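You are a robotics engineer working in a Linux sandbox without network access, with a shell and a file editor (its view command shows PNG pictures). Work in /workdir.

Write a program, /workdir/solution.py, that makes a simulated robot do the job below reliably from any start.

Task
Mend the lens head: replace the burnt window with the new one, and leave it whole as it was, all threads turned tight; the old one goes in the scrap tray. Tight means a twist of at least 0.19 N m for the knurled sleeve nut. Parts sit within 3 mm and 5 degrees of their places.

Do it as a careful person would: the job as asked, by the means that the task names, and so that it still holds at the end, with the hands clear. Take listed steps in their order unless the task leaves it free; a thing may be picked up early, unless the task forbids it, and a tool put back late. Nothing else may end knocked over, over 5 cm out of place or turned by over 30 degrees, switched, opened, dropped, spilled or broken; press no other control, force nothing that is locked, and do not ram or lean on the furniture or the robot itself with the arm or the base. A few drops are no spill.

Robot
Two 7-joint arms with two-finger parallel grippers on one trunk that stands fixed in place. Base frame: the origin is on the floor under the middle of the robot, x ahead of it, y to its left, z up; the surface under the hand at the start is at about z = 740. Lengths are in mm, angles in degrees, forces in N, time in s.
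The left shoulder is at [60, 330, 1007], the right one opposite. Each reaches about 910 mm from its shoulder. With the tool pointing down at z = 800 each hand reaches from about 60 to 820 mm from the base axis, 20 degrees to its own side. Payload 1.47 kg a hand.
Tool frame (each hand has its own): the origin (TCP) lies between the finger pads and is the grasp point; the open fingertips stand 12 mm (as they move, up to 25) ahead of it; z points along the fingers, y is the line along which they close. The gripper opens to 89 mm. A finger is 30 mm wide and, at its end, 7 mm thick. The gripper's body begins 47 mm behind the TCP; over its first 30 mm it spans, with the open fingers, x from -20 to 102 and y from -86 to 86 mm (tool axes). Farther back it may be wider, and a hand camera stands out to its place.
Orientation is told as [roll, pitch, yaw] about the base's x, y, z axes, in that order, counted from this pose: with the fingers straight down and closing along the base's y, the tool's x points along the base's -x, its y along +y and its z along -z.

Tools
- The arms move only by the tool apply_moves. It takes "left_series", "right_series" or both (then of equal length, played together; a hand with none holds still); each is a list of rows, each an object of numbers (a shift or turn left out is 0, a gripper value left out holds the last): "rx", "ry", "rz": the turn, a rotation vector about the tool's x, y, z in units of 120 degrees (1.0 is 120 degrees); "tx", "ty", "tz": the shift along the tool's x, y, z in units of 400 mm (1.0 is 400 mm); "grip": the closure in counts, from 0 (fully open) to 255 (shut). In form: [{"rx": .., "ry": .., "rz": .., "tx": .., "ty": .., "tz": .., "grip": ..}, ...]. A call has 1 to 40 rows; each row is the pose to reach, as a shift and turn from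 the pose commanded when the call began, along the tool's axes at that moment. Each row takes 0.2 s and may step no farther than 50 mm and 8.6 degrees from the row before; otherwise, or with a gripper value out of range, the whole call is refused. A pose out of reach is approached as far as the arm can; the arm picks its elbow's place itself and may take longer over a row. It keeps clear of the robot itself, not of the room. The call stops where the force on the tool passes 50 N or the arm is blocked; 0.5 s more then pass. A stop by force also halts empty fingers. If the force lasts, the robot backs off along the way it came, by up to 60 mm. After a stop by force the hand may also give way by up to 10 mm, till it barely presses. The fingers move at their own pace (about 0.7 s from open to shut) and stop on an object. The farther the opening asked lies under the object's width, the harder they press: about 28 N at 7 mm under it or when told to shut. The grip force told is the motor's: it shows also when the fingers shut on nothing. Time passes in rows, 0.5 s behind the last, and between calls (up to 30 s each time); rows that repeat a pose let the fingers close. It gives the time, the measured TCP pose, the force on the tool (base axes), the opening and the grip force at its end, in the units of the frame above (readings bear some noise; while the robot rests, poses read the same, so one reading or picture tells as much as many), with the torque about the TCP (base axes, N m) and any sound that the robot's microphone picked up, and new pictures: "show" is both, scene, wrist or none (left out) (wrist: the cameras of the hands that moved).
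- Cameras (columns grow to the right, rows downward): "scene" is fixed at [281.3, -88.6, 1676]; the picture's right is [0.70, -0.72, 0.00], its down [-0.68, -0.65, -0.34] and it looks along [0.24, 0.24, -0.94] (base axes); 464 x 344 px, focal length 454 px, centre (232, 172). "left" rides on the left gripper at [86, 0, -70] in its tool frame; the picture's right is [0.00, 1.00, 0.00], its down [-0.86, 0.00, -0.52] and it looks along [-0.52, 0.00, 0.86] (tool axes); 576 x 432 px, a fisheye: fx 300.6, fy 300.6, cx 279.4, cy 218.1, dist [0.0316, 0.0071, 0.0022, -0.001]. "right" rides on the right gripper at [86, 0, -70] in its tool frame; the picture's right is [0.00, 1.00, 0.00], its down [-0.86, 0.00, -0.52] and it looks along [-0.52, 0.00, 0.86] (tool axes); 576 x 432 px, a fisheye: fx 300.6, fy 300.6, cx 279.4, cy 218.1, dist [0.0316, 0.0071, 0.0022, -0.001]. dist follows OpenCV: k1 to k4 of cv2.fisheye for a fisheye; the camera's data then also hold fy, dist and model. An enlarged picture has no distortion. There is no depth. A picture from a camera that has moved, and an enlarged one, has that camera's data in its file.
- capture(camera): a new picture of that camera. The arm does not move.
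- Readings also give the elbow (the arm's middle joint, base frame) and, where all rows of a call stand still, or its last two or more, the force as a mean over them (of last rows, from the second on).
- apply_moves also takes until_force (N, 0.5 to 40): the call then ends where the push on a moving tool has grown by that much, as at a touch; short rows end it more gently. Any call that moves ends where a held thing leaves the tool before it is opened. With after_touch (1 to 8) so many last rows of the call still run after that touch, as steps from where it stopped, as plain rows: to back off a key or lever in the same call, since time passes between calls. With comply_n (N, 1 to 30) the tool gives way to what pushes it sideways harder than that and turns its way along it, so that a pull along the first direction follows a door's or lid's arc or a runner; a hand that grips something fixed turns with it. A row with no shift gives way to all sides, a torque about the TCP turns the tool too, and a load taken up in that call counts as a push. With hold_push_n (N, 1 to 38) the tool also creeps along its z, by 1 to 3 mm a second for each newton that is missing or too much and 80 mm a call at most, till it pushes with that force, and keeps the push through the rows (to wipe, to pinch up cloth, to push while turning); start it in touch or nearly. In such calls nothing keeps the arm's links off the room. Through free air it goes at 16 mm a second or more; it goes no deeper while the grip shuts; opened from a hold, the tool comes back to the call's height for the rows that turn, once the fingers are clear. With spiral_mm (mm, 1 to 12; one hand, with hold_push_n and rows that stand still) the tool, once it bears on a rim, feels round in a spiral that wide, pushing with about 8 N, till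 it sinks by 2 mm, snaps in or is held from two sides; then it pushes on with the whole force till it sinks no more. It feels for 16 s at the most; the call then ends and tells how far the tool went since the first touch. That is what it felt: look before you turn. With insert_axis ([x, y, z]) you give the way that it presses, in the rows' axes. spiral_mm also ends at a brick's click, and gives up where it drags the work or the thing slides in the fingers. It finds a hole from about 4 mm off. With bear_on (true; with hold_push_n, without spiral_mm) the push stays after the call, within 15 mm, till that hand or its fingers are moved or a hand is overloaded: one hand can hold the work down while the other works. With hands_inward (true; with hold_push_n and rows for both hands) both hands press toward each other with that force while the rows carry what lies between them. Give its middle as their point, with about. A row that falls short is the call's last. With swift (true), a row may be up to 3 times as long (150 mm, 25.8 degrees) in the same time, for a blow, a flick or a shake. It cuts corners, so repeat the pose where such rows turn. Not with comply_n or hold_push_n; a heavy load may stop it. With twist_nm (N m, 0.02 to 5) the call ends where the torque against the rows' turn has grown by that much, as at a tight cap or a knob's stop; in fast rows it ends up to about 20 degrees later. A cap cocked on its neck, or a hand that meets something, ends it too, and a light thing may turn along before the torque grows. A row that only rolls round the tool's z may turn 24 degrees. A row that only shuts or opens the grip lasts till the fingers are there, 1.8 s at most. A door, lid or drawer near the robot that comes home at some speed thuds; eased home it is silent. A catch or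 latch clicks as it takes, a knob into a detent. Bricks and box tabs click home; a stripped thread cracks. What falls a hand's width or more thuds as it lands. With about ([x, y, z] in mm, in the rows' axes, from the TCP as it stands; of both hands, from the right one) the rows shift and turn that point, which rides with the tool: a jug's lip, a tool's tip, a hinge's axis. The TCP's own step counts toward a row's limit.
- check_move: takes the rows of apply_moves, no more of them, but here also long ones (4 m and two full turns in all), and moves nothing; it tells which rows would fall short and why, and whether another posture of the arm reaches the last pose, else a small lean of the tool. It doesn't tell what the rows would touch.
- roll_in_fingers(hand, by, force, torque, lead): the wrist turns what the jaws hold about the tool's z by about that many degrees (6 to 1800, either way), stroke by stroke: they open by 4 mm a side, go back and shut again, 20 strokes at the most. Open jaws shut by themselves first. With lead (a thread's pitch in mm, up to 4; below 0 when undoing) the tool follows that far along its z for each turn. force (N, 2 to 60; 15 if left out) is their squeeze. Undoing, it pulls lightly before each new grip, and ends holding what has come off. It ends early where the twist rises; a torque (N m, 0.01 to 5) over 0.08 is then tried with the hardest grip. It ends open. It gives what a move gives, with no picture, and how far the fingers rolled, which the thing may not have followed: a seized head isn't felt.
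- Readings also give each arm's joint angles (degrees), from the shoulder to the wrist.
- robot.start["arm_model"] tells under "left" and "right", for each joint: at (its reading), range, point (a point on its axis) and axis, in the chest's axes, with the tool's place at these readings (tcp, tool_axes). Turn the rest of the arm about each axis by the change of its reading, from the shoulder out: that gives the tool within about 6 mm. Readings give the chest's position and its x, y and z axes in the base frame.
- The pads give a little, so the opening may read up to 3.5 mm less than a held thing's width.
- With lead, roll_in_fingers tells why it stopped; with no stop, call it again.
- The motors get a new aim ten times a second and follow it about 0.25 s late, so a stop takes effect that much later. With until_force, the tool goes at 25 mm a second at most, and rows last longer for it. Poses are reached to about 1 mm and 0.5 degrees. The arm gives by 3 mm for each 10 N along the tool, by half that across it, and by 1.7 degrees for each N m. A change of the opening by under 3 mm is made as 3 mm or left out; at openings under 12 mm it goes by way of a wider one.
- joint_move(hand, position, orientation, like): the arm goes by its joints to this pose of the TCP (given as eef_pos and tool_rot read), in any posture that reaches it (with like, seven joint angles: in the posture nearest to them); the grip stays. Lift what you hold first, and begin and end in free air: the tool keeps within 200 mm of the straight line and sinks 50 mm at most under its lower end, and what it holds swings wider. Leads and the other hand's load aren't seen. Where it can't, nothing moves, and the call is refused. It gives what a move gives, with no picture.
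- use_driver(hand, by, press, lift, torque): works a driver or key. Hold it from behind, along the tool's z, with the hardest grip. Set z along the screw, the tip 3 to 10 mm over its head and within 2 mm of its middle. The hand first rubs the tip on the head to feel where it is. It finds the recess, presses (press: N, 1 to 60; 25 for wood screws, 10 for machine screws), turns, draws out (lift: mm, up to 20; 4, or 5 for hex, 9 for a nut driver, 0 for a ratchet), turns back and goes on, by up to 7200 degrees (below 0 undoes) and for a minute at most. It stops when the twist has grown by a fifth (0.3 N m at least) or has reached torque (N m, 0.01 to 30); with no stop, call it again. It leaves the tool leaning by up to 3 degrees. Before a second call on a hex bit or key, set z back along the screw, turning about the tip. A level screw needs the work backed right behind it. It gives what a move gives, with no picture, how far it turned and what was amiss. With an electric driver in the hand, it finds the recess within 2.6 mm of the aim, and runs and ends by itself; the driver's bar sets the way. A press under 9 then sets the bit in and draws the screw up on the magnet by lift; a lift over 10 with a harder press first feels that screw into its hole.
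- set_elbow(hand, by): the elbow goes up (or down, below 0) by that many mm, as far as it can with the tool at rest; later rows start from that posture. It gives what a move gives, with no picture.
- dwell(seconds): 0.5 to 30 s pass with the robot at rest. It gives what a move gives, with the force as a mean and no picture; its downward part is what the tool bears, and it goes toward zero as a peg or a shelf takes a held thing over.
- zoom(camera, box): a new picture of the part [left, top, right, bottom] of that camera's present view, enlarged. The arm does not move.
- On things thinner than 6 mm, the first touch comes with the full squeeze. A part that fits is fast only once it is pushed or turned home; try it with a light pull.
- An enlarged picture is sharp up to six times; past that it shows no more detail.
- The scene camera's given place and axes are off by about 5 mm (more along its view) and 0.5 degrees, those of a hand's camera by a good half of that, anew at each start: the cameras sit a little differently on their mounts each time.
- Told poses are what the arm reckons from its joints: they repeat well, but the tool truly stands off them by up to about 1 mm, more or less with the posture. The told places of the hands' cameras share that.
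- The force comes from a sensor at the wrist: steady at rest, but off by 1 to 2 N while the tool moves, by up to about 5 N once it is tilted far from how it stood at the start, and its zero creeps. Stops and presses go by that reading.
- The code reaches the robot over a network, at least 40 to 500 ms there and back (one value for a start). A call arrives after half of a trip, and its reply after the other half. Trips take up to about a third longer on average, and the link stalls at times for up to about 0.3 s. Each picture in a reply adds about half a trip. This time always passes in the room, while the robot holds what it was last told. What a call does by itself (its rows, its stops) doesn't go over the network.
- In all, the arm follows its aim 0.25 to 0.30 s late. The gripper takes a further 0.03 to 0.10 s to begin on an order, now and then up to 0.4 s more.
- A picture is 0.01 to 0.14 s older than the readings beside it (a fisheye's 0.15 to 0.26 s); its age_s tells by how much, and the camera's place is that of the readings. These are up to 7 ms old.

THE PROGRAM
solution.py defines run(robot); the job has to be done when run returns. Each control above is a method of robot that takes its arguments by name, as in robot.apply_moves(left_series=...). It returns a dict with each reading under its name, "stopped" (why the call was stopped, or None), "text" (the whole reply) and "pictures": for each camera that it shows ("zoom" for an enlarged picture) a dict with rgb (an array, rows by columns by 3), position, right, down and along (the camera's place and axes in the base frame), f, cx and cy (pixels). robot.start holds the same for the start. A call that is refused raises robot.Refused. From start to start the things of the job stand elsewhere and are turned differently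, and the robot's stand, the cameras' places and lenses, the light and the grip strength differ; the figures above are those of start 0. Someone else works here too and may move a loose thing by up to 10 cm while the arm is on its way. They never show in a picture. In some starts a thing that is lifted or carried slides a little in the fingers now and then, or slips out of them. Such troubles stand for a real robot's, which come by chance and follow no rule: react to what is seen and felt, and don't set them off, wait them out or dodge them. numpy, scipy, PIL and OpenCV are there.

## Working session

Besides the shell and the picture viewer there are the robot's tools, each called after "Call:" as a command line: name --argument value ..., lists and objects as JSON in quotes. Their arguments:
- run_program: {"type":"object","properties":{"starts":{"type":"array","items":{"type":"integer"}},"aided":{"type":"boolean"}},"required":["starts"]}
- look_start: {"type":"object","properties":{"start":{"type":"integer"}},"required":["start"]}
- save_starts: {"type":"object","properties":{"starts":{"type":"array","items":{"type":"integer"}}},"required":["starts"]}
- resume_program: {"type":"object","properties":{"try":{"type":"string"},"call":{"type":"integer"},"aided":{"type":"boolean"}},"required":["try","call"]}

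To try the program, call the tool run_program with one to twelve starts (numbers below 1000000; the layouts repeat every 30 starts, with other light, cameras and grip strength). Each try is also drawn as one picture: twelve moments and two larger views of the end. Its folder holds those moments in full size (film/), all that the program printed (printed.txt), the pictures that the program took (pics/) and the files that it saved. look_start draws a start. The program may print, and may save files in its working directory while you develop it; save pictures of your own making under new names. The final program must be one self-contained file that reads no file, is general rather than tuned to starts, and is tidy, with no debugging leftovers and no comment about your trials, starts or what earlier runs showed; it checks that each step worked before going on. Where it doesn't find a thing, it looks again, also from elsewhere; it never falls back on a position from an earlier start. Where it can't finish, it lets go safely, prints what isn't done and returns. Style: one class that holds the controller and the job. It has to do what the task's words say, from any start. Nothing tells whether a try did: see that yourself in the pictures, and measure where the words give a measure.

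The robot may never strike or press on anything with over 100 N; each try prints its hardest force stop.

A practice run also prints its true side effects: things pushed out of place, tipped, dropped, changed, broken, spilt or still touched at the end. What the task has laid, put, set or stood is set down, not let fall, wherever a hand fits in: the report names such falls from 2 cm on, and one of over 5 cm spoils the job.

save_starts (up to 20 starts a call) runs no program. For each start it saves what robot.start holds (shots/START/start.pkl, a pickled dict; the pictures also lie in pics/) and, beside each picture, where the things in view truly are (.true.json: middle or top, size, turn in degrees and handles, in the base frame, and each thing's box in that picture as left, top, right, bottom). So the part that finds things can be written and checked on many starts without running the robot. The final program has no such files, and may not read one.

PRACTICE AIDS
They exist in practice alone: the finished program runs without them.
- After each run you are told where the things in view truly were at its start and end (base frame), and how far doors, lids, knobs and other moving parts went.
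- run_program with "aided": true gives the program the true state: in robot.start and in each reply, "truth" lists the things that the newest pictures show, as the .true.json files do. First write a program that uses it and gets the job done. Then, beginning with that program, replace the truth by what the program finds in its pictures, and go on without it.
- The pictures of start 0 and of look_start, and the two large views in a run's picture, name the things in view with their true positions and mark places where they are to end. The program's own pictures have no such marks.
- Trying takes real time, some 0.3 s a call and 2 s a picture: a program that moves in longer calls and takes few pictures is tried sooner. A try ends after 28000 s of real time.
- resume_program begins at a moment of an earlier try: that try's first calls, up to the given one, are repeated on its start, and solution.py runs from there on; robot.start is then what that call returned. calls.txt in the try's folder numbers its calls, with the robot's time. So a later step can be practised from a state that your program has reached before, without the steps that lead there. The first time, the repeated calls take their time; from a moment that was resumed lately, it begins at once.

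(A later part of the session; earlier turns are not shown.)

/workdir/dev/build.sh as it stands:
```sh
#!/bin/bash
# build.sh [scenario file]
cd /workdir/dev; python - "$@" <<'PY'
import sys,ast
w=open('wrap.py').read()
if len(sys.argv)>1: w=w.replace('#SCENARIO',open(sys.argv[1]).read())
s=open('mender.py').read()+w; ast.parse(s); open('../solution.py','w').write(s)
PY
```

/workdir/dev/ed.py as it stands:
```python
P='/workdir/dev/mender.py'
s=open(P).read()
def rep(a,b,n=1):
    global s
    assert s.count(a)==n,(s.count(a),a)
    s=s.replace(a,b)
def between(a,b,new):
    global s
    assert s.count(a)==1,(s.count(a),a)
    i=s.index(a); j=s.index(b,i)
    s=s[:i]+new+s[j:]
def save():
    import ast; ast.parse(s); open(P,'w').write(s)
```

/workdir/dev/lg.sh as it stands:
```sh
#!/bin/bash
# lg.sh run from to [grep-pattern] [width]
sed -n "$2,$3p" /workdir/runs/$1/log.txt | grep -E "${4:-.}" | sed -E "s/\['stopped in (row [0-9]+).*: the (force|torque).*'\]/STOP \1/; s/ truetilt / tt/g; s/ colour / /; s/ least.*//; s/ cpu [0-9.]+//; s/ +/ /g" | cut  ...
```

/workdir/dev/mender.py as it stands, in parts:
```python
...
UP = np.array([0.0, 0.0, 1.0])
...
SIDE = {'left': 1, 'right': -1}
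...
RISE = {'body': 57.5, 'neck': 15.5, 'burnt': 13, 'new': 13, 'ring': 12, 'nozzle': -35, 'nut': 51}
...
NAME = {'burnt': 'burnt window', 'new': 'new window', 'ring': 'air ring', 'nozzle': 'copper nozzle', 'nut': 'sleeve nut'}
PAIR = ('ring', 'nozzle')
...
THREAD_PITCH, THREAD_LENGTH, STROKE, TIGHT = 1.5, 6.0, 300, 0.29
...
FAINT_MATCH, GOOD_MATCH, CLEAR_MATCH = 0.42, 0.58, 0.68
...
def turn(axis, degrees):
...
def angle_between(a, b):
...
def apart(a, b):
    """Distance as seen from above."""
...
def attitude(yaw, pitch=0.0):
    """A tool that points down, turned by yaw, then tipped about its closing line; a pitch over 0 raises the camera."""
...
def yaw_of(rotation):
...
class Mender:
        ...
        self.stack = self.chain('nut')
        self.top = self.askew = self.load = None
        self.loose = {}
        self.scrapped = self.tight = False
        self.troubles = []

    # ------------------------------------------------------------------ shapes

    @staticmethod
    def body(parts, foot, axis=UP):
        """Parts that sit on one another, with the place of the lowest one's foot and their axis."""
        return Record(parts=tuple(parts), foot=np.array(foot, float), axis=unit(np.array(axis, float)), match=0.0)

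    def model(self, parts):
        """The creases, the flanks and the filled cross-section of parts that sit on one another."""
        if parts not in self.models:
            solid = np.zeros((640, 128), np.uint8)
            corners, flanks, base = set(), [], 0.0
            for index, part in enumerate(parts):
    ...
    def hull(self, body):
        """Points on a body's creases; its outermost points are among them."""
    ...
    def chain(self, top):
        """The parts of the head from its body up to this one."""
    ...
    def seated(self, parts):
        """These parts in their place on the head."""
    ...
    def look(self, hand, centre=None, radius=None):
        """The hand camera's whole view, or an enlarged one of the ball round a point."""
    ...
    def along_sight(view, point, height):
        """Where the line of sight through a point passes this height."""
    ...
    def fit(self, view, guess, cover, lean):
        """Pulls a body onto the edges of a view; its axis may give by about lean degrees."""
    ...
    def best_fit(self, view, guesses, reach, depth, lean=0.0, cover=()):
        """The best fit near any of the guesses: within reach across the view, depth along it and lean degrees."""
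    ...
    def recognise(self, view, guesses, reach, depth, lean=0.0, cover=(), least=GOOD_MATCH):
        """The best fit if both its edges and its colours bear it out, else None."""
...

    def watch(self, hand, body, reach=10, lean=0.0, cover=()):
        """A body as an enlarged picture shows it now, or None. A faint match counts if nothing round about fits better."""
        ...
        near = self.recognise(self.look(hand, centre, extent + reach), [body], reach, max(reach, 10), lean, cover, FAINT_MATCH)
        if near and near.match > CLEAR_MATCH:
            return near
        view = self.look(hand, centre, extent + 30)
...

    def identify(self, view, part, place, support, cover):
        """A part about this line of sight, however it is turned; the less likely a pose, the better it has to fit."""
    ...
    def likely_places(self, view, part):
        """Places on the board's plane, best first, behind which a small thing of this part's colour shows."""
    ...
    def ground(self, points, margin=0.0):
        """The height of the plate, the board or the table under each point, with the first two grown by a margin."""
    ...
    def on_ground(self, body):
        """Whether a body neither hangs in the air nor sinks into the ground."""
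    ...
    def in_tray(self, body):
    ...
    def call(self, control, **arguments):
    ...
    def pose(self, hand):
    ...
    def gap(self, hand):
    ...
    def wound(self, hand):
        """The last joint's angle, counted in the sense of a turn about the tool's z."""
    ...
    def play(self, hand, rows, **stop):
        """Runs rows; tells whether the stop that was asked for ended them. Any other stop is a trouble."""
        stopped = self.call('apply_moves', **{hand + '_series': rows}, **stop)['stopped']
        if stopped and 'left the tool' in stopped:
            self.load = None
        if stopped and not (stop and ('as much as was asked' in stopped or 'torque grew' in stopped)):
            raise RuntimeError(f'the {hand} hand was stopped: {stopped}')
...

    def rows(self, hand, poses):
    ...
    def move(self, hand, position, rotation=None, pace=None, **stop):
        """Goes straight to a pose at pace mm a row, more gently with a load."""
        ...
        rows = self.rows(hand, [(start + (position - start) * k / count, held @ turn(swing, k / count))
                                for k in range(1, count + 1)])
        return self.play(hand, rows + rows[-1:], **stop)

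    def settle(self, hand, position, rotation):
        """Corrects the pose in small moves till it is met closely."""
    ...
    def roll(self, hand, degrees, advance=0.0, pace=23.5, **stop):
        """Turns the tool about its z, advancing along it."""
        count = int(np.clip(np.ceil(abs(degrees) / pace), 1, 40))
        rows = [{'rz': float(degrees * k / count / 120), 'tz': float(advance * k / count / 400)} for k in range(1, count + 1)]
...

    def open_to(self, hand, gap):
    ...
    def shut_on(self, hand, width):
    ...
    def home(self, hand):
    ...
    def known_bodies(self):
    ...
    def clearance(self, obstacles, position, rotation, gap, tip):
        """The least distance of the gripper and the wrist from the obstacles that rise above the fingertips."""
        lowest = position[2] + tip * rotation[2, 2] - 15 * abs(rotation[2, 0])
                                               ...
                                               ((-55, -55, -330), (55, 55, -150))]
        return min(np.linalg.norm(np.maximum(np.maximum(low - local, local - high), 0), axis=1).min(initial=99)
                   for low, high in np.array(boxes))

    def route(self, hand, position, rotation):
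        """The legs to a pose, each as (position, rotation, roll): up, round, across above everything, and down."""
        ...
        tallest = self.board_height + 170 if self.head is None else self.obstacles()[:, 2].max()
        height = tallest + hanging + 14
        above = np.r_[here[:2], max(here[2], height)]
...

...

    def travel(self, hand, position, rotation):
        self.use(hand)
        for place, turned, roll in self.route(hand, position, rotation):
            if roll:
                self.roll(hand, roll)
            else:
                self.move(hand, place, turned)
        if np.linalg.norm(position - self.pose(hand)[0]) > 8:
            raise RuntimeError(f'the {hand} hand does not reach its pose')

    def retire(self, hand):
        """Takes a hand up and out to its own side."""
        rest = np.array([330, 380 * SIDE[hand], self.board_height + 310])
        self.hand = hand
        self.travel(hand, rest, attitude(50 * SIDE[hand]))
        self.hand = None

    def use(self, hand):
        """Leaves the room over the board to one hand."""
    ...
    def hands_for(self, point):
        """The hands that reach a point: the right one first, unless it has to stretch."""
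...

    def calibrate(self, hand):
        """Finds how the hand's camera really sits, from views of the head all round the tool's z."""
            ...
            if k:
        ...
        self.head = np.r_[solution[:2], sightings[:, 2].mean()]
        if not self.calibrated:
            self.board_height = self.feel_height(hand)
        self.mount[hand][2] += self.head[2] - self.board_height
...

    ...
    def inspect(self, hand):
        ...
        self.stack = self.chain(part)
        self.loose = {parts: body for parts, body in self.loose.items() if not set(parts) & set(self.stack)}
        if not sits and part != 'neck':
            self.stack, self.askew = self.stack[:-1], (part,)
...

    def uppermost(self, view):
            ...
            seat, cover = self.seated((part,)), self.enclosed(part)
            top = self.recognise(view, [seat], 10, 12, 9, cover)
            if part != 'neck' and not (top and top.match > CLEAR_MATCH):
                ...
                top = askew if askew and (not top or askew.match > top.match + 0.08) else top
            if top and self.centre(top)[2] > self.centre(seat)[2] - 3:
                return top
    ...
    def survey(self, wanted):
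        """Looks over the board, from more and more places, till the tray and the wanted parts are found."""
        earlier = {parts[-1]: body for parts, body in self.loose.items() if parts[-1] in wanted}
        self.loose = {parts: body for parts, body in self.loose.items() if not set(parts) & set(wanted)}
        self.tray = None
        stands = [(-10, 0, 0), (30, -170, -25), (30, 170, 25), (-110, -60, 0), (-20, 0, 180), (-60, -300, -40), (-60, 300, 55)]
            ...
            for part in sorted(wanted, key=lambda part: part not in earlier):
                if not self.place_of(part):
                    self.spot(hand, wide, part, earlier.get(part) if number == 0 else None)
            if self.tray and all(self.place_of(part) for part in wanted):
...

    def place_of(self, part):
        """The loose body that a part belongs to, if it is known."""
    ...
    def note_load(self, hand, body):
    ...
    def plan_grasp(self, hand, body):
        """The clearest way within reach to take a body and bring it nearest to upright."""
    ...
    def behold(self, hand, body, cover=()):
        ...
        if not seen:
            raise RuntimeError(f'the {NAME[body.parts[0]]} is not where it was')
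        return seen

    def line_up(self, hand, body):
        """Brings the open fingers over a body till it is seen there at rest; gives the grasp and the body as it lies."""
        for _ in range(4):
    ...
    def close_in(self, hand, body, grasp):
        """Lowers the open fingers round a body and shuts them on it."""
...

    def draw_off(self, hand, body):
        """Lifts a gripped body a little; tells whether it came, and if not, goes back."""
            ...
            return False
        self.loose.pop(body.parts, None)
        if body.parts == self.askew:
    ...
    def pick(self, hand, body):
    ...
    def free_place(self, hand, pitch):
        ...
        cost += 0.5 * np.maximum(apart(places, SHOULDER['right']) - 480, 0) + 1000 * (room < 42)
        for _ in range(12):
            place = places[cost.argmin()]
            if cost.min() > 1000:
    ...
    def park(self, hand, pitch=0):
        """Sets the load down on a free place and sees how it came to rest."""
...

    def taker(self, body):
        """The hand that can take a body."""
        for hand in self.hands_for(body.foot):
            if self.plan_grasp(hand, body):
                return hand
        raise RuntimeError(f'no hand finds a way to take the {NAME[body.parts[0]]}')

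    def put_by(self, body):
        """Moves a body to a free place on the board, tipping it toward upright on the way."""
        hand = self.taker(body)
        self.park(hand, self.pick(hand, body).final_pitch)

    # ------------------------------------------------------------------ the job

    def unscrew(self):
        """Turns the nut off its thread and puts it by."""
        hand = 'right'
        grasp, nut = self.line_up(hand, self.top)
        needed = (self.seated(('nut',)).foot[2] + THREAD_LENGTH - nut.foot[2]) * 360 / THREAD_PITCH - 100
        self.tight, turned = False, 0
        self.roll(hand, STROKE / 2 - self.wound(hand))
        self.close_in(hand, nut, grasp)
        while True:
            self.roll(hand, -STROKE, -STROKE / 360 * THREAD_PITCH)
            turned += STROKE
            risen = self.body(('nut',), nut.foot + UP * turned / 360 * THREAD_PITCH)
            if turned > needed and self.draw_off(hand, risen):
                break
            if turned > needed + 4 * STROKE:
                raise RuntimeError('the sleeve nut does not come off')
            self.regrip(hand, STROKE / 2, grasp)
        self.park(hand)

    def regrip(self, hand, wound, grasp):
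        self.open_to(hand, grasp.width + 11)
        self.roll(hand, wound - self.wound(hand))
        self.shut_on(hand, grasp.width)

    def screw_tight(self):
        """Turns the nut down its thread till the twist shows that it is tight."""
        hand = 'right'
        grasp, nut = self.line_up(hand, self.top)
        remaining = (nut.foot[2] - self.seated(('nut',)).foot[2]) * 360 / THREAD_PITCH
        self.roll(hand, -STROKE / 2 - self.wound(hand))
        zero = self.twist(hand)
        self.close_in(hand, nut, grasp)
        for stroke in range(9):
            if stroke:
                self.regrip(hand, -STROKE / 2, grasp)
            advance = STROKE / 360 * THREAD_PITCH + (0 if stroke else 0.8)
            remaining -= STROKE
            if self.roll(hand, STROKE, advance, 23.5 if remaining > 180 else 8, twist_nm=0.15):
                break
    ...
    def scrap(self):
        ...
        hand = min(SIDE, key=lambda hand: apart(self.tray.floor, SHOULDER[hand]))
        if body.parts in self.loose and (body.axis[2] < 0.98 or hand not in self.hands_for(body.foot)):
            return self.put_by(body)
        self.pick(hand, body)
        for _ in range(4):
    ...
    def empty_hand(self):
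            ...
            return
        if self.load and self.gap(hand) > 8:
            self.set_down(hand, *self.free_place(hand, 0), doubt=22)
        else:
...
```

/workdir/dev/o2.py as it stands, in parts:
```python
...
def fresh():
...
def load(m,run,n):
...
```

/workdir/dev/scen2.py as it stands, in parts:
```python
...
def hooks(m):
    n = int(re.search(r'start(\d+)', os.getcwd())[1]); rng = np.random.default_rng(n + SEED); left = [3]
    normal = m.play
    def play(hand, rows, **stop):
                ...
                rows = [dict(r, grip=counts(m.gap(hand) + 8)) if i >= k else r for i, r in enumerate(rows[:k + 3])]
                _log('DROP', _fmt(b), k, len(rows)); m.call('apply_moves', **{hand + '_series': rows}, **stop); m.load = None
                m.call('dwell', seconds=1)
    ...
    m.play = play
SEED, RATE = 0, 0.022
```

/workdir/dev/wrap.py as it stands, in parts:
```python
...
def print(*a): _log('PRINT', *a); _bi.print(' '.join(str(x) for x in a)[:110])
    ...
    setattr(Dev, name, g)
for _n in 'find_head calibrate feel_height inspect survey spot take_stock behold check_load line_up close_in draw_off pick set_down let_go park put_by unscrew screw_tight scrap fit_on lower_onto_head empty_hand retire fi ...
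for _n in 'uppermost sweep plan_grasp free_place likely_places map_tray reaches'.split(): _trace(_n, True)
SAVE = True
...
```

```bash
cd /workdir; for r in 11:532 16:578 19:561 17:440; do s=${r%:*}; n=${r#*:}; echo "== $s"; dev/lg.sh 015_start$s 1 $n '^stack' 700 | tail -1;  dev/lg.sh 015_start$s $((n-14)) $n 'plan_grasp|reaches|^ *> (fit|put|scrap|pick)' 200 | tail -8; done
```

```text
== 11
stack ('body', 'neck', 'new', 'ring') askew None head [515.1 -69.8 751.7] loose (<burnt [527.6 174. 755.9] tilt 0.2 hd -81 m 0.93 err [-0.4 -0.1 -0.1] tt0>, <nut [408.9 -66.4 752.7] tilt 0.4 hd -134 m 0.94 err [-1.2 0.5 0.7] tt0>, <nozzle [ 405.2 -121.7 773.7] tilt 116.5 hd -15 m 0.82 err [-1.2 0.2 -1.3] tt117>) plate 90
> fit_on (nozzle)
 > put_by (<nozzle [ 405.2 -121.7 773.7] tilt 116.5 hd -15 m 0.82 err [-1.2 0.2 -1.3] tt117>)
 < plan_grasp (right, <nozzle [ 405.2 -121.7 773.7] tilt 116.5 hd -15 m 0.82 err [-1.2 0.2 -1.3] tt117>) = None
 < plan_grasp (left, <nozzle [ 405.2 -121.7 773.7] tilt 116.5 hd -15 m 0.82 err [-1.2 0.2 -1.3] tt117>) = None
== 16
stack ('body', 'neck', 'new') askew None head [516. -69.1 752.6] loose (<burnt [552.9 155.2 776.8] tilt 90.2 hd -88 m 0.83 err [ 0.3 -0.3 0.8] tt90>, <nut [380.6 -74.2 804.2] tilt 179.2 hd 161 m 0.76 err [0.3 0.9 1.7] tt180>, <ring [ 427.3 -120.4 778.2] tilt 115.9 hd -174 m 0.79 err [-0.7 0.8 0.3] tt116>, <ring+nozzle [ 426.6 -120.9 780.4] tilt 116.0 hd -175 m 0.84 err [-1.4 0.4 2.5] tt116>) plate 90
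 < reaches (right, [ 406. -129.1 1022.6], R(yaw -15 pitch 0.0)) = True
> fit_on (ring)
 > put_by (<ring [ 427.3 -120.4 778.2] tilt 115.9 hd -174 m 0.79 err [-0.7 0.8 0.3] tt116>)
 < plan_grasp (right, <ring [ 427.3 -120.4 778.2] tilt 115.9 hd -174 m 0.79 err [-0.7 0.8 0.3] tt116>) = None
 < plan_grasp (left, <ring [ 427.3 -120.4 778.2] tilt 115.9 hd -174 m 0.79 err [-0.7 0.8 0.3] tt116>) = None
== 19
stack ('body', 'neck', 'new') askew None head [417. -70.7 750.3] loose (<burnt [429.9 174.7 754.6] tilt 0.0 hd -38 m 0.92 err [ 0.9 0.7 -1.4] tt0>, <nut [366.9 -77.4 780.6] tilt 97.5 hd -180 m 0.61 err [ 256.6 -127.5 11.2] tt90>, <ring+nozzle [327.5 -69.7 749.3] tilt 0.3 hd 130 m 0.88 err [ 1.5 -1.7 -2.7] tt0>) plate 90
 < reaches (right, [ 307. -130.7 1020.3], R(yaw -8 pitch 0.0)) = True
> fit_on (ring)
 < plan_grasp (right, <ring+nozzle [327.5 -69.7 749.3] tilt 0.3 hd 130 m 0.88 err [ 1.5 -1.7 -2.7] tt0>) = None
 < plan_grasp (left, <ring+nozzle [327.5 -69.7 749.3] tilt 0.3 hd 130 m 0.88 err [ 1.5 -1.7 -2.7] tt0>) = None
== 17
stack ('body', 'neck') askew None head [466.8 81.7 752. ] loose (<nut [353.6 49. 753.1] tilt 0.1 hd -89 m 0.80 err [0.6 0.9 1.1] tt0>, <nozzle [400.9 -14. 763. ] tilt 34.0 hd 103 m 0.92 err [ 0.6 0.8 -0.1] tt34>, <ring [405. -31.1 751.8] tilt 0.1 hd -104 m 0.92 err [ 0. 0.9 -0.2] tt0>, <new [ 450. -153. 752.3] tilt 0.2 hd -74 m 0.89 err [1. 2. 0.3] tt0>, <burnt [294.9 -98.1 762.3] tilt 90.2 hd 13 m 0.74 err [1.1 2. 2.2] tt90>) plate 90
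 > pick (right, <burnt [343.4 177.5 750.1] tilt 20.3 hd -19 m 0.77 err [-1.5 3.4 -1.9] tt0>)
 < reaches (right, [355.9 173.2 777.9], R(yaw -19 pitch 0.0)) = True
 < plan_grasp (right, <burnt [343.4 177.5 750.1] tilt 20.3 hd -19 m 0.77 err [-1.5 3.4 -1.9] tt0>) = grasp(yaw -19 pitch 0->-20 end False depth 12 open 57 cost 7)
 < plan_grasp (right, <burnt [347.4 173.6 749.7] tilt 5.1 hd 12 m 0.75 err [ 0.3 0.8 -2.3] tt0>) = None
```

```bash
cd /workdir; dev/lg.sh 015_start17 676 702 '.' 230; dev/lg.sh 015_start17 735 748 '#|plan' 230; dev/lg.sh 015_start17 785 797 '#|plan' 230
```

```text
 recognise view87 <nozzle [587.7 52.3 739.8] tilt 0.2 hd -150 m 0.89 err [ 0.7 2.3 -0.2] tt0> True
 < identify = <nozzle [587.7 52.3 739.8] tilt 0.2 hd -150 m 0.89 err [ 0.7 2.3 -0.2] tt0>
 recognise view87 <ring+nozzle [587.8 52.3 727.7] tilt 0.2 hd -152 m 0.82 err [ 120.7 -28.7 -110.3] tt0> False
stack ('body', 'neck', 'new', 'ring') askew None head [467.3 81.8 752. ] loose (<burnt [478. 323.5 755.3] tilt 0.3 hd -116 m 0.90 err [-0. -0.5 -0.7] tt0>, <nut [353.7 49. 753.3] tilt 0.2 hd -81 m 0.80 err [0.7 0.9 1.3] tt0>, <noz
> fit_on (nozzle)
 < reaches (right, [587.7 52.3 767. ], R(yaw -160 pitch 0.0)) = True
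 < plan_grasp (right, <nozzle [587.7 52.3 739.8] tilt 0.2 hd -150 m 0.89 err [ 0.7 2.3 -0.2] tt0>) = grasp(yaw -160 pitch 0->0 end False depth 12 open 57 cost 33)
 > pick (right, <nozzle [587.7 52.3 739.8] tilt 0.2 hd -150 m 0.89 err [ 0.7 2.3 -0.2] tt0>)
 > line_up (right, <nozzle [587.7 52.3 739.8] tilt 0.2 hd -150 m 0.89 err [ 0.7 2.3 -0.2] tt0>)
 < reaches (right, [587.7 52.3 767. ], R(yaw -160 pitch 0.0)) = True
 < plan_grasp (right, <nozzle [587.7 52.3 739.8] tilt 0.2 hd -150 m 0.89 err [ 0.7 2.3 -0.2] tt0>) = grasp(yaw -160 pitch 0->0 end False depth 12 open 57 cost 33)
 #304 490.6 r 7 [458.0, 82.2, 1022.8] [0.2, 0.2, -160.1] F [0.5, -0.5, 0.4] Tz 0.01 gap 70.0 J7 50.6 el 1215 
 #305 492.8 r 6 [587.0, 51.8, 898.6] [0.1, -0.2, -159.7] F [0.3, -0.3, 0.1] Tz 0.0 gap 70.0 J7 38.9 el 1142 
 #306 494.3 r 4 [587.3, 53.5, 813.1] [-0.1, 0.0, -159.9] F [0.5, -0.4, 0.3] Tz -0.01 gap 70.0 J7 41.6 el 1114 
 #307 495.5 r 1 g91 [587.2, 53.6, 813.1] [-0.1, 0.0, -159.8] F [0.5, -0.4, 0.4] Tz 0.0 gap 57.2 J7 41.6 el 1114 
 > behold (right, <nozzle [587.7 52.3 739.8] tilt 0.2 hd -150 m 0.89 err [ 0.7 2.3 -0.2] tt0>, ())
 recognise view88 <nozzle [587.4 52.2 740.4] tilt 0.3 hd 155 m 0.80 err [0.3 2.3 0.4] tt0> True
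 < behold = <nozzle [587.4 52.2 740.4] tilt 0.3 hd 155 m 0.80 err [0.3 2.3 0.4] tt0>
 > behold (right, <nozzle [587.4 52.2 740.4] tilt 0.3 hd 155 m 0.80 err [0.3 2.3 0.4] tt0>, ())
 recognise view89 <nozzle [587.4 52.2 740.4] tilt 0.4 hd 148 m 0.81 err [0.3 2.3 0.4] tt0> True
 < behold = <nozzle [587.4 52.2 740.4] tilt 0.4 hd 148 m 0.81 err [0.3 2.3 0.4] tt0>
 < line_up = (grasp(yaw -160 pitch 0->0 end False depth 12 open 57 cost 33), <nozzle [587.4 52.2 740.4] tilt 0.4 hd 148 m 0.81 err [0.3 2.3 0.4] tt0>)
 > close_in (right, <nozzle [587.4 52.2 740.4] tilt 0.4 hd 148 m 0.81 err [0.3 2.3 0.4] tt0>, grasp(yaw -160 pitch 0->0 end False depth 12 open 57 cost 33))
 #310 498.7 r 11 [587.1, 53.5, 791.1] [-0.1, 0.2, -159.7] F [0.9, -0.7, 0.4] Tz 0.0 gap 57.2 J7 41.9 el 1106 STOP row 7 leaflet [713 66 873] t0
PRINT Taking stock again: the fingers met something on the way to the copper nozzle
> empty_hand ()
 #311 501.4 r 10 [587.3, 52.7, 952.1] [0.0, 0.2, -160.1] F [0.8, -0.6, 0.4] Tz -0.01 gap 57.2 J7 36.9 el 1157 
 #322 515.3 r 7 [457.7, 82.3, 1021.9] [0.4, -0.4, -165.1] F [0.8, -0.7, 0.3] Tz 0.0 gap 70.0 J7 52.0 el 1229 
 #323 517.4 r 6 [587.8, 52.3, 899.9] [0.1, 0.2, -165.1] F [0.7, -0.4, 0.0] Tz 0.0 gap 70.0 J7 42.1 el 1157 
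 #324 518.9 r 4 [587.7, 53.1, 813.1] [-0.3, 0.0, -164.8] F [0.9, -0.7, 0.3] Tz 0.0 gap 70.0 J7 44.4 el 1126 
 #325 520.0 r 1 g91 [587.4, 53.2, 814.1] [-0.4, 0.0, -164.7] F [0.8, -0.6, 0.2] Tz 0.0 gap 57.2 J7 44.3 el 1126 
 #328 523.4 r 11 [587.7, 53.1, 787.9] [-0.3, 0.5, -164.6] F [-0.2, -1.2, 0.5] Tz -0.02 gap 57.2 J7 44.9 el 1119 STOP row 8 leaflet [717 66 873] t0
 #342 542.3 r 6 [589.0, 52.4, 900.1] [0.1, 0.1, -164.8] F [0.5, -0.9, 0.4] Tz 0.0 gap 70.0 J7 40.4 el 1160 
 #343 543.8 r 4 [588.0, 52.4, 813.0] [0.1, 0.1, -164.8] F [0.8, -1.0, 0.2] Tz 0.01 gap 70.0 J7 42.6 el 1137 
 #344 545.0 r 1 g91 [587.8, 52.5, 812.8] [0.1, 0.1, -164.8] F [0.7, -0.9, 0.3] Tz 0.01 gap 57.2 J7 42.6 el 1136 
 #347 548.3 r 11 [588.2, 53.0, 787.0] [0.1, 0.6, -164.8] F [0.4, -1.0, -0.1] Tz 0.0 gap 57.2 J7 44.1 el 1125 STOP row 8 
```

View /workdir/runs/015_start17/film.png

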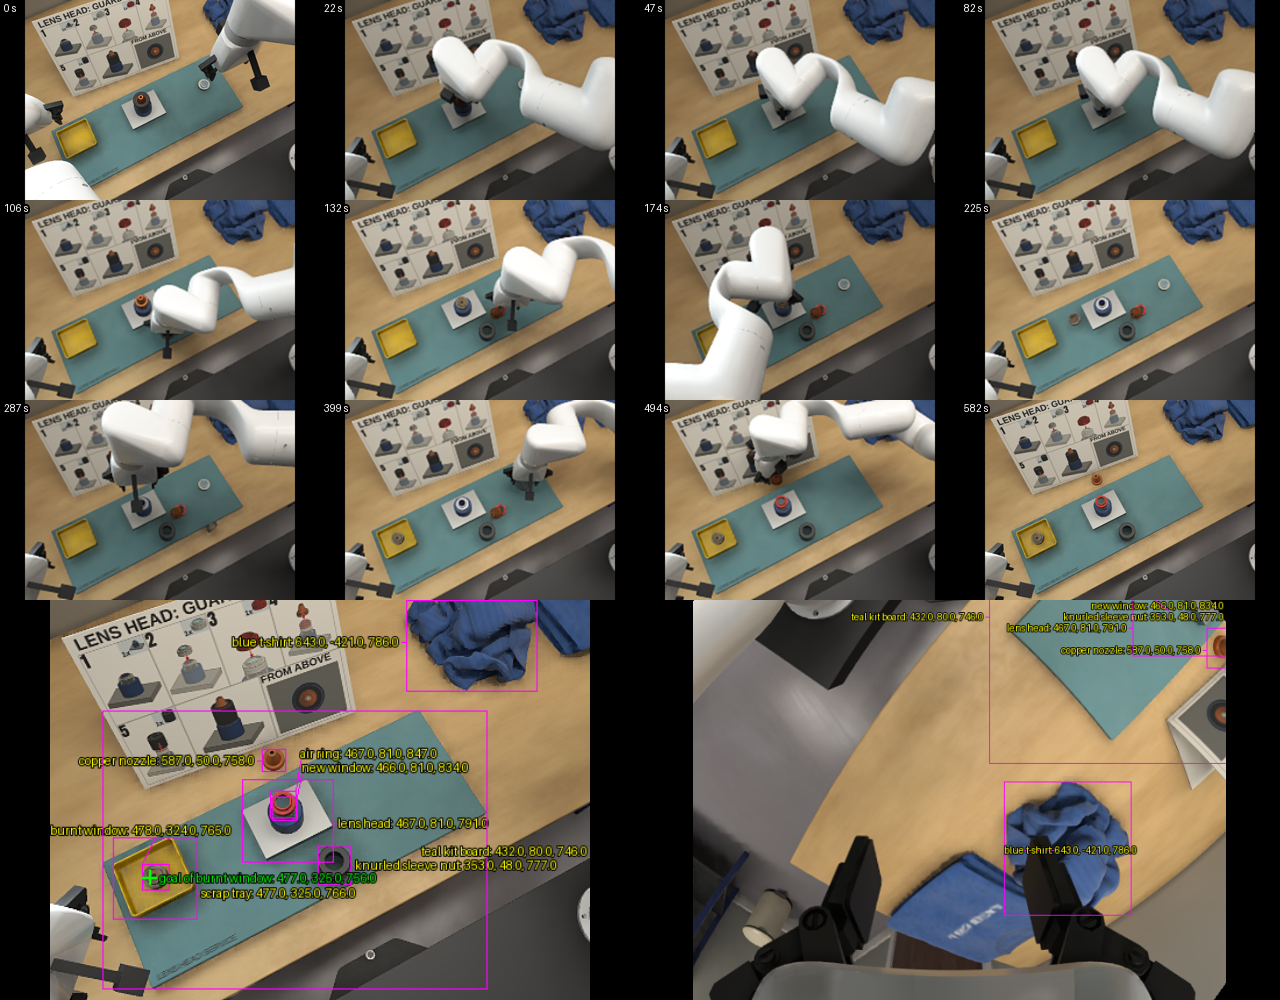

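```bash
cd /workdir/dev; cp mender.py mender_v3.py; python - <<'EOF'
from ed import *
# K: a load that left the tool is judged once the fingers have come to rest
rep("""        if stopped and 'left the tool' in stopped:
            self.load = None
""","")
rep("""        if self.load and self.gap(hand) > 8:
            self.set_down""","""        self.call('dwell', seconds=1)
        if self.load and self.gap(hand) > 8:
            self.set_down""")
# N: roll ends at rest
rep("""        count = int(np.clip(np.ceil(abs(degrees) / pace), 1, 40))""","""        count = int(np.clip(np.ceil(abs(degrees) / pace), 1, 39))""")
rep("""for k in range(1, count + 1)]
        return self.play(hand, rows, **stop)""","""for k in range(1, count + 1)]
        return self.play(hand, rows + rows[-1:], **stop)""")
# H: signed clearance
between("""        return min(np.linalg.norm(np.maximum(np.maximum(low - local""","""    def route(""","""        outside = np.array([np.maximum(low - local, local - high) for low, high in np.array(boxes)])
        return (np.linalg.norm(np.maximum(outside, 0), axis=2) + np.minimum(outside.max(2), 0)).min(initial=99)

""")
rep("that rise above the fingertips.\"\"\"","that rise above the fingertips; below 0 inside.\"\"\"")
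rep("height = tallest + hanging + 14","height = tallest + hanging + 17")
# J: elbow
between("""    def travel(self, hand, position, rotation):""","""    def retire(""","""    def travel(self, hand, position, rotation):
        \"\"\"Goes to a pose over the top of everything; an arm that falls short tries again with its elbow up.\"\"\"
        self.use(hand)
        for _ in range(2):
            for place, turned, roll in self.route(hand, position, rotation):
                if roll:
                    self.roll(hand, roll)
                else:
                    self.move(hand, place, turned)
                if np.linalg.norm(place - self.pose(hand)[0]) > 8:
                    self.call('set_elbow', hand=hand, by=150)
                    break
            else:
                return
        raise RuntimeError(f'the {hand} hand does not reach its pose')

""")
# A: calibration
between("""    def calibrate(self, hand):""","""        if not self.calibrated:
            self.board_height = self.feel""","""    def circle_head(self, hand):
        \"\"\"Views the head all round the tool's z; corrects its place and the camera's, and tells by how much the views disagreed.\"\"\"
        self.travel(hand, self.head + UP * 185, self.home(hand))
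        sightings, design = [], []
        for k in range(3):
            if k:
                self.roll(hand, -105 * SIDE[hand])
            seen = self.watch(hand, self.body(self.stack, self.head), 18, lean=0.3)
            if not seen:
                raise RuntimeError('the lens head is not where it was')
            sightings.append(seen.foot)
            design.append(np.hstack([np.eye(2), -self.pose(hand)[1][:2, :2]]))
        sightings, design = np.array(sightings), np.vstack(design)
        solution = np.linalg.lstsq(design, sightings[:, :2].ravel(), rcond=None)[0]
        self.mount[hand][:2] = np.clip(self.mount[hand][:2] + solution[2:], -12, 12)
        self.head = np.r_[solution[:2], sightings[:, 2].mean()]
        return abs(design @ solution - sightings[:, :2].ravel()).max()

    def calibrate(self, hand):
        \"\"\"Finds how the hand's camera really sits on its mount.\"\"\"
        if all(self.circle_head(hand) > allowed for allowed in (0.8, 1.2, 1.6)):
            raise RuntimeError('the lens head does not stand still')
""")
# B: drawing off and unscrewing
between("""    def draw_off(self, hand, body):""","""        self.loose.pop(body.parts, None)""","""    def draw_off(self, hand, body, rise=8):
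        \"\"\"Lifts a gripped body without ever pulling hard; tells whether it came.\"\"\"
        position = self.pose(hand)[0]
        goal = position + UP * rise
        self.note_load(hand, body)
        while self.move(hand, goal, pace=3, until_force=8):
            if self.pose(hand)[0][2] < position[2] + 1.5:
                self.load = None
                return False
            position = self.pose(hand)[0]
            goal[:2] = position[:2]
""")
between("""    def unscrew(self):""","""    def screw_tight(""","""    def unscrew(self):
        \"\"\"Turns the nut off its thread and puts it by. A nut that binds at the thread's start is first turned on a little.\"\"\"
        hand = 'right'
        grasp, nut = self.line_up(hand, self.top)
        seat, tip = self.seated(('nut',)).foot[2], self.hull(self.seated(('nozzle',)))[:, 2].max()
        self.tight = False
        self.roll(hand, STROKE / 2 - self.wound(hand))
        self.close_in(hand, nut, grasp)
        over_foot = self.pose(hand)[0] - nut.foot
        for _ in range(14):
            undone = self.pose(hand)[0][2] - over_foot[2] - seat
            if self.screw(hand, -STROKE, twist_nm=0.15 if undone > THREAD_LENGTH / 2 else 1):
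                self.regrip(hand, 0, grasp)
                self.screw(hand, 90, twist_nm=0.15)
            else:
                nut.foot = self.pose(hand)[0] - over_foot * UP
                if nut.foot[2] > seat + THREAD_LENGTH - 1 and self.draw_off(hand, nut, tip + 12 - nut.foot[2]):
                    return self.park(hand)
            self.regrip(hand, STROKE / 2, grasp)
        raise RuntimeError('the sleeve nut does not come off')

    def screw(self, hand, degrees, press=0.0, **options):
        \"\"\"Turns the gripped nut, following its thread; tells whether the twist ended the turn.\"\"\"
        return self.roll(hand, degrees, degrees / 360 * THREAD_PITCH + press, **options)

    def regrip(self, hand, wound, grasp):
        \"\"\"Takes the nut anew with the wrist turned back. The grip has drawn the hand toward the nut's axis, so it stays there.\"\"\"
        position = self.pose(hand)[0]
        self.open_to(hand, grasp.width + 11)
        self.roll(hand, wound - self.wound(hand))
        self.settle(hand, position, attitude(yaw_of(self.pose(hand)[1])))
        self.shut_on(hand, grasp.width)

""")
rep("""            advance = STROKE / 360 * THREAD_PITCH + (0 if stroke else 0.8)
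            remaining -= STROKE
            if self.roll(hand, STROKE, advance, 23.5 if remaining > 180 else 8, twist_nm=0.15):""","""            remaining -= STROKE
            if self.screw(hand, STROKE, 0 if stroke else 0.8, pace=23.5 if remaining > 180 else 8, twist_nm=0.15):""")
save()
EOF
cat > t11.py <<'EOF'
from o2 import *
m=fresh()
for n in 58,59,60:
    v,tr=load(m,'015_start60',n); m.window='new'
    seat=m.seated(('new',))
    for name,b in (('local',m.fit(v,seat,[],0.3)),('r3',m.best_fit(v,[seat],3,0,0.3)),('free',m.best_fit(v,[seat],10,12,9)),('free+cover',m.best_fit(v,[seat],10,12,9,[m.body(m.chain('neck'),m.head)])),('stack',m.best_fit(v,[m.body(m.chain('new'),m.head)],4,4,0.3))):
        print(n,name,b.foot-(seat.foot if len(b.parts)==1 else m.head),round(angle_between(b.axis,UP),1),round(b.match,2))
EOF
python t11.py
```

```text
58 local [0.5 0.2 0.1] 0.1 0.82
58 r3 [0.5 0.2 0.1] 0.2 0.82
58 free [ 0.7  0.3 -4.6] 4.5 0.83
58 free+cover [0.7 0.2 0.1] 0.9 0.83
58 stack [0.2 0.1 0.2] 0.2 0.86
59 local [-0.1 -0.3  0. ] 0.1 0.81
59 r3 [-0.1 -0.3  0. ] 0.1 0.81
59 free [ 1.4 -0.6 -7. ] 4.1 0.82
59 free+cover [-0.1 -1.3 -5.6] 4.4 0.83
59 stack [-0.2 -0.3  0.2] 0.1 0.86
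60 local [ 0.1  0.2 -0.1] 0.0 0.84
60 r3 [ 0.1  0.2 -0.1] 0.1 0.84
60 free [ 0.4 -0.1 -0.2] 1.0 0.84
60 free+cover [ -2.   -6.6 -10.9] 15.1 0.85
60 stack [-0.1  0.  -0.1] 0.2 0.88
```

```bash
cd /workdir/dev; python - <<'EOF'
from ed import *
# C
between("""            top = self.recognise(view, [seat], 10, 12, 9, cover)""","""            if top and self.centre(top)[2] >""","""            top = self.better(self.recognise(view, [seat], 3, 0, 0.3, cover), self.recognise(view, [seat], 10, 12, 9, cover), 0.04)
            if part != 'neck' and not self.clear(top):
                support = seat.foot + UP * (25 if part == 'nut' else 2)
                place = support + UP * self.model(seat.parts).height * 0.6
                top = self.better(top, self.identify(view, part, place, support[2], []), 0.08)
""")
rep("""    def watch(self, hand, body, reach=10""","""    @staticmethod
    def clear(find):
        return find is not None and find.match > CLEAR_MATCH

    @staticmethod
    def better(find, rival, margin=0.0):
        \"\"\"The first of two finds, unless its rival fits better by a margin; either may be None.\"\"\"
        return rival if rival and (not find or rival.match > find.match + margin) else find

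    def watch(self, hand, body, reach=10""")
rep("        if near and near.match > CLEAR_MATCH:\n","        if self.clear(near):\n")
# D: survey
rep("""        self.loose = {parts: body for parts, body in self.loose.items() if not set(parts) & set(self.stack)}
""","""        self.forget(self.stack)
""")
rep("""        self.loose = {parts: body for parts, body in self.loose.items() if not set(parts) & set(wanted)}
""","""        self.forget(wanted)
""")
rep("till the tray and the wanted parts are found.","till the tray and the wanted parts are clearly seen.")
between("""                if not self.place_of(part):
                    self.spot(""","""    def place_of(""","""                if not self.clear(self.place_of(part)):
                    self.spot(hand, wide, part, earlier.get(part) if number == 0 else None)
            if self.tray and all(self.clear(self.place_of(part)) for part in wanted):
                return

    def spot(self, hand, wide, part, earlier):
        \"\"\"Searches one view for a part, first where it was last known to be, and notes the best find so far.\"\"\"
        best = self.place_of(part)
        self.forget((part,))
        others, places = self.known_bodies(), self.likely_places(wide, part)
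        for place in [self.centre(earlier), *places] if earlier else places:
            place = self.along_sight(wide, place, self.board_height + 20)
            view = self.look(hand, place, 62)
            body = self.identify(view, part, place, self.ground(place), others)
            if body and part in PAIR:
                body = self.paired(view, body, others)
            if not (body and self.on_ground(body) and self.hands_for(body.foot)):
                continue
            rivals = [other for other in others if not set(other.parts) & set(body.parts)]
            if all(np.linalg.norm(self.centre(body) - self.centre(other)) > 8 for other in rivals):
                if self.clear(body) or self.ground(body.foot, 20) >= self.board_height:
                    best = self.better(best, body)
                if self.clear(best):
                    break
        if best:
            self.forget(best.parts)
            self.loose[best.parts] = best

    def paired(self, view, body, others):
        \"\"\"The ring or the nozzle together with the other one, if the view shows them joined; else the part alone.\"\"\"
        foot = body.foot - body.axis * (RISE['ring'] if body.parts == ('nozzle',) else 0)
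        cover = [other for other in others if other.parts[0] not in PAIR]
        pair = self.recognise(view, [self.body(PAIR, foot, body.axis)], 2, 3, 3, cover, max(body.match - 0.15, GOOD_MATCH))
        return pair if pair and self.on_ground(pair) else body

    def forget(self, parts):
        self.loose = {key: body for key, body in self.loose.items() if not set(key) & set(parts)}

""")
# I: never below the ground
rep("""            raise RuntimeError(f'the {NAME[body.parts[0]]} is not where it was')
        return seen
""","""            raise RuntimeError(f'the {NAME[body.parts[0]]} is not where it was')
        points = self.hull(seen)
        seen.foot[2] += np.clip((self.ground(points, -8) - points[:, 2]).max(), 0, 4)
        return seen
""")
# E, G
between("""    def taker(self, body):""","""    # ------------------------------------------------------------------ the job""","""    def taker(self, body):
        \"\"\"The hand that can take a body, if there is one.\"\"\"
        return next((hand for hand in self.hands_for(body.foot) if self.plan_grasp(hand, body)), None)

    def make_room(self, body):
        \"\"\"Puts by the parts that lie on a body or keep the fingers from it; gives the hand that can then take it.\"\"\"
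        centre = self.centre(body)
        for other in sorted(self.loose.values(), key=lambda other: apart(self.centre(other), centre)):
            distance = apart(self.centre(other), centre)
            if other.parts == body.parts or self.in_tray(other) or distance > 140:
                continue
            if distance < 35 and self.centre(other)[2] > centre[2] or not self.taker(body):
                hand = self.taker(other)
                if hand:
                    self.park(hand, self.pick(hand, other).final_pitch)
        hand = self.taker(body)
        if not hand:
            raise RuntimeError(f'no hand finds a way to take the {NAME[body.parts[0]]}')
        return hand

    def put_by(self, body):
        \"\"\"Moves a body to a free place on the board, tipping it toward upright on the way.\"\"\"
        hand = self.make_room(body)
        self.park(hand, self.pick(hand, body).final_pitch)

""")
rep("""        hand = self.taker(body)
        if part == 'new':""","""        hand = self.make_room(body)
        if part == 'new':""")
rep("""        if body.parts in self.loose and (body.axis[2] < 0.98 or hand not in self.hands_for(body.foot)):
            return self.put_by(body)
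""","""        if body.parts in self.loose:
            self.make_room(body)
            if body.axis[2] < 0.98 or hand not in self.hands_for(body.foot) or not self.plan_grasp(hand, body):
                return self.put_by(body)
""")
rep("""        for _ in range(12):
            place = places[cost.argmin()]""","""        for body in self.loose.values():
            cost += 2 * np.maximum(150 - apart(places, self.centre(body)), 0) * (body.axis[2] < 0.98)
        for _ in range(12):
            place = places[cost.argmin()]""")
save()
EOF
grep -n "scrap(self)" -A12 mender.py; grep -n "def recognise" -A4 wrap.py; sed -i "s/for _n in 'find_head calibrate/for _n in 'make_room find_head calibrate/; s/for _n in 'uppermost sweep/for _n in 'circle_head uppermost sweep/" wrap.py
```

```text
1221:    def scrap(self):
1222-        """Carries the burnt window to the tray and sets it down there."""
1223-        if self.tray is None:
1224-            raise RuntimeError('the scrap tray is not to be seen')
1225-        body = self.place_of('burnt') or self.seated(('burnt',))
1226-        hand = min(SIDE, key=lambda hand: apart(self.tray.floor, SHOULDER[hand]))
1227-        if body.parts in self.loose:
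1228-            self.make_room(body)
1229-            if body.axis[2] < 0.98 or hand not in self.hands_for(body.foot) or not self.plan_grasp(hand, body):
1230-                return self.put_by(body)
1231-        self.pick(hand, body)
1232-        for _ in range(4):
1233-            expected = self.tray.floor
53:    def recognise(self, view, guesses, reach, depth, lean=0.0, cover=(), least=GOOD_MATCH):
54-        body = self.best_fit(view, guesses, reach, depth, lean, cover); col = self.right_colours(view, body, cover)
55-        _log('recognise', _fmt(view), _fmt(body), 'colour', col, 'least %.2f' % least)
56-        return body if body.match > least and col else None
57-def _trace(name, brief=False):
```

```bash
cd /workdir/dev; python - <<'EOF'
from ed import *
between("""        over_foot = self.pose(hand)[0] - nut.foot""","""            self.regrip(hand, STROKE / 2, grasp)
        raise""","""        undone = nut.foot[2] - seat
        for _ in range(14):
            if self.screw(hand, -STROKE, twist_nm=0.15 if undone > THREAD_LENGTH / 2 else 1):
                self.regrip(hand, 0, grasp)
                self.screw(hand, 90, twist_nm=0.15)
            else:
                undone = min(undone + STROKE / 360 * THREAD_PITCH, THREAD_LENGTH)
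                nut.foot = np.r_[self.pose(hand)[0][:2], seat + undone]
                if undone > THREAD_LENGTH - 0.6 and self.draw_off(hand, nut, tip + 12 - nut.foot[2]):
                    return self.park(hand)
""")
rep("                if np.linalg.norm(place - self.pose(hand)[0]) > 8:\n","                if apart(place, position) < 1 and np.linalg.norm(place - self.pose(hand)[0]) > 8:\n")
save()
EOF
python - <<'EOF'
s=open('/workdir/dev/scen2.py').read()
s=s.replace("left = [3]","left = [DROPS(n)]").replace("SEED, RATE = 0, 0.022","SEED, RATE = 0, 0.022\nDROPS = lambda n: 2 if n < 30 or n == 60 else 0")
s=s.replace("m.call('apply_moves', **{hand + '_series': rows}, **stop); m.load = None","m.call('apply_moves', **{hand + '_series': rows}); m.load = None")
open('/workdir/dev/scen2.py','w').write(s)
EOF
./build.sh scen2.py
```

```text
(no output)
```

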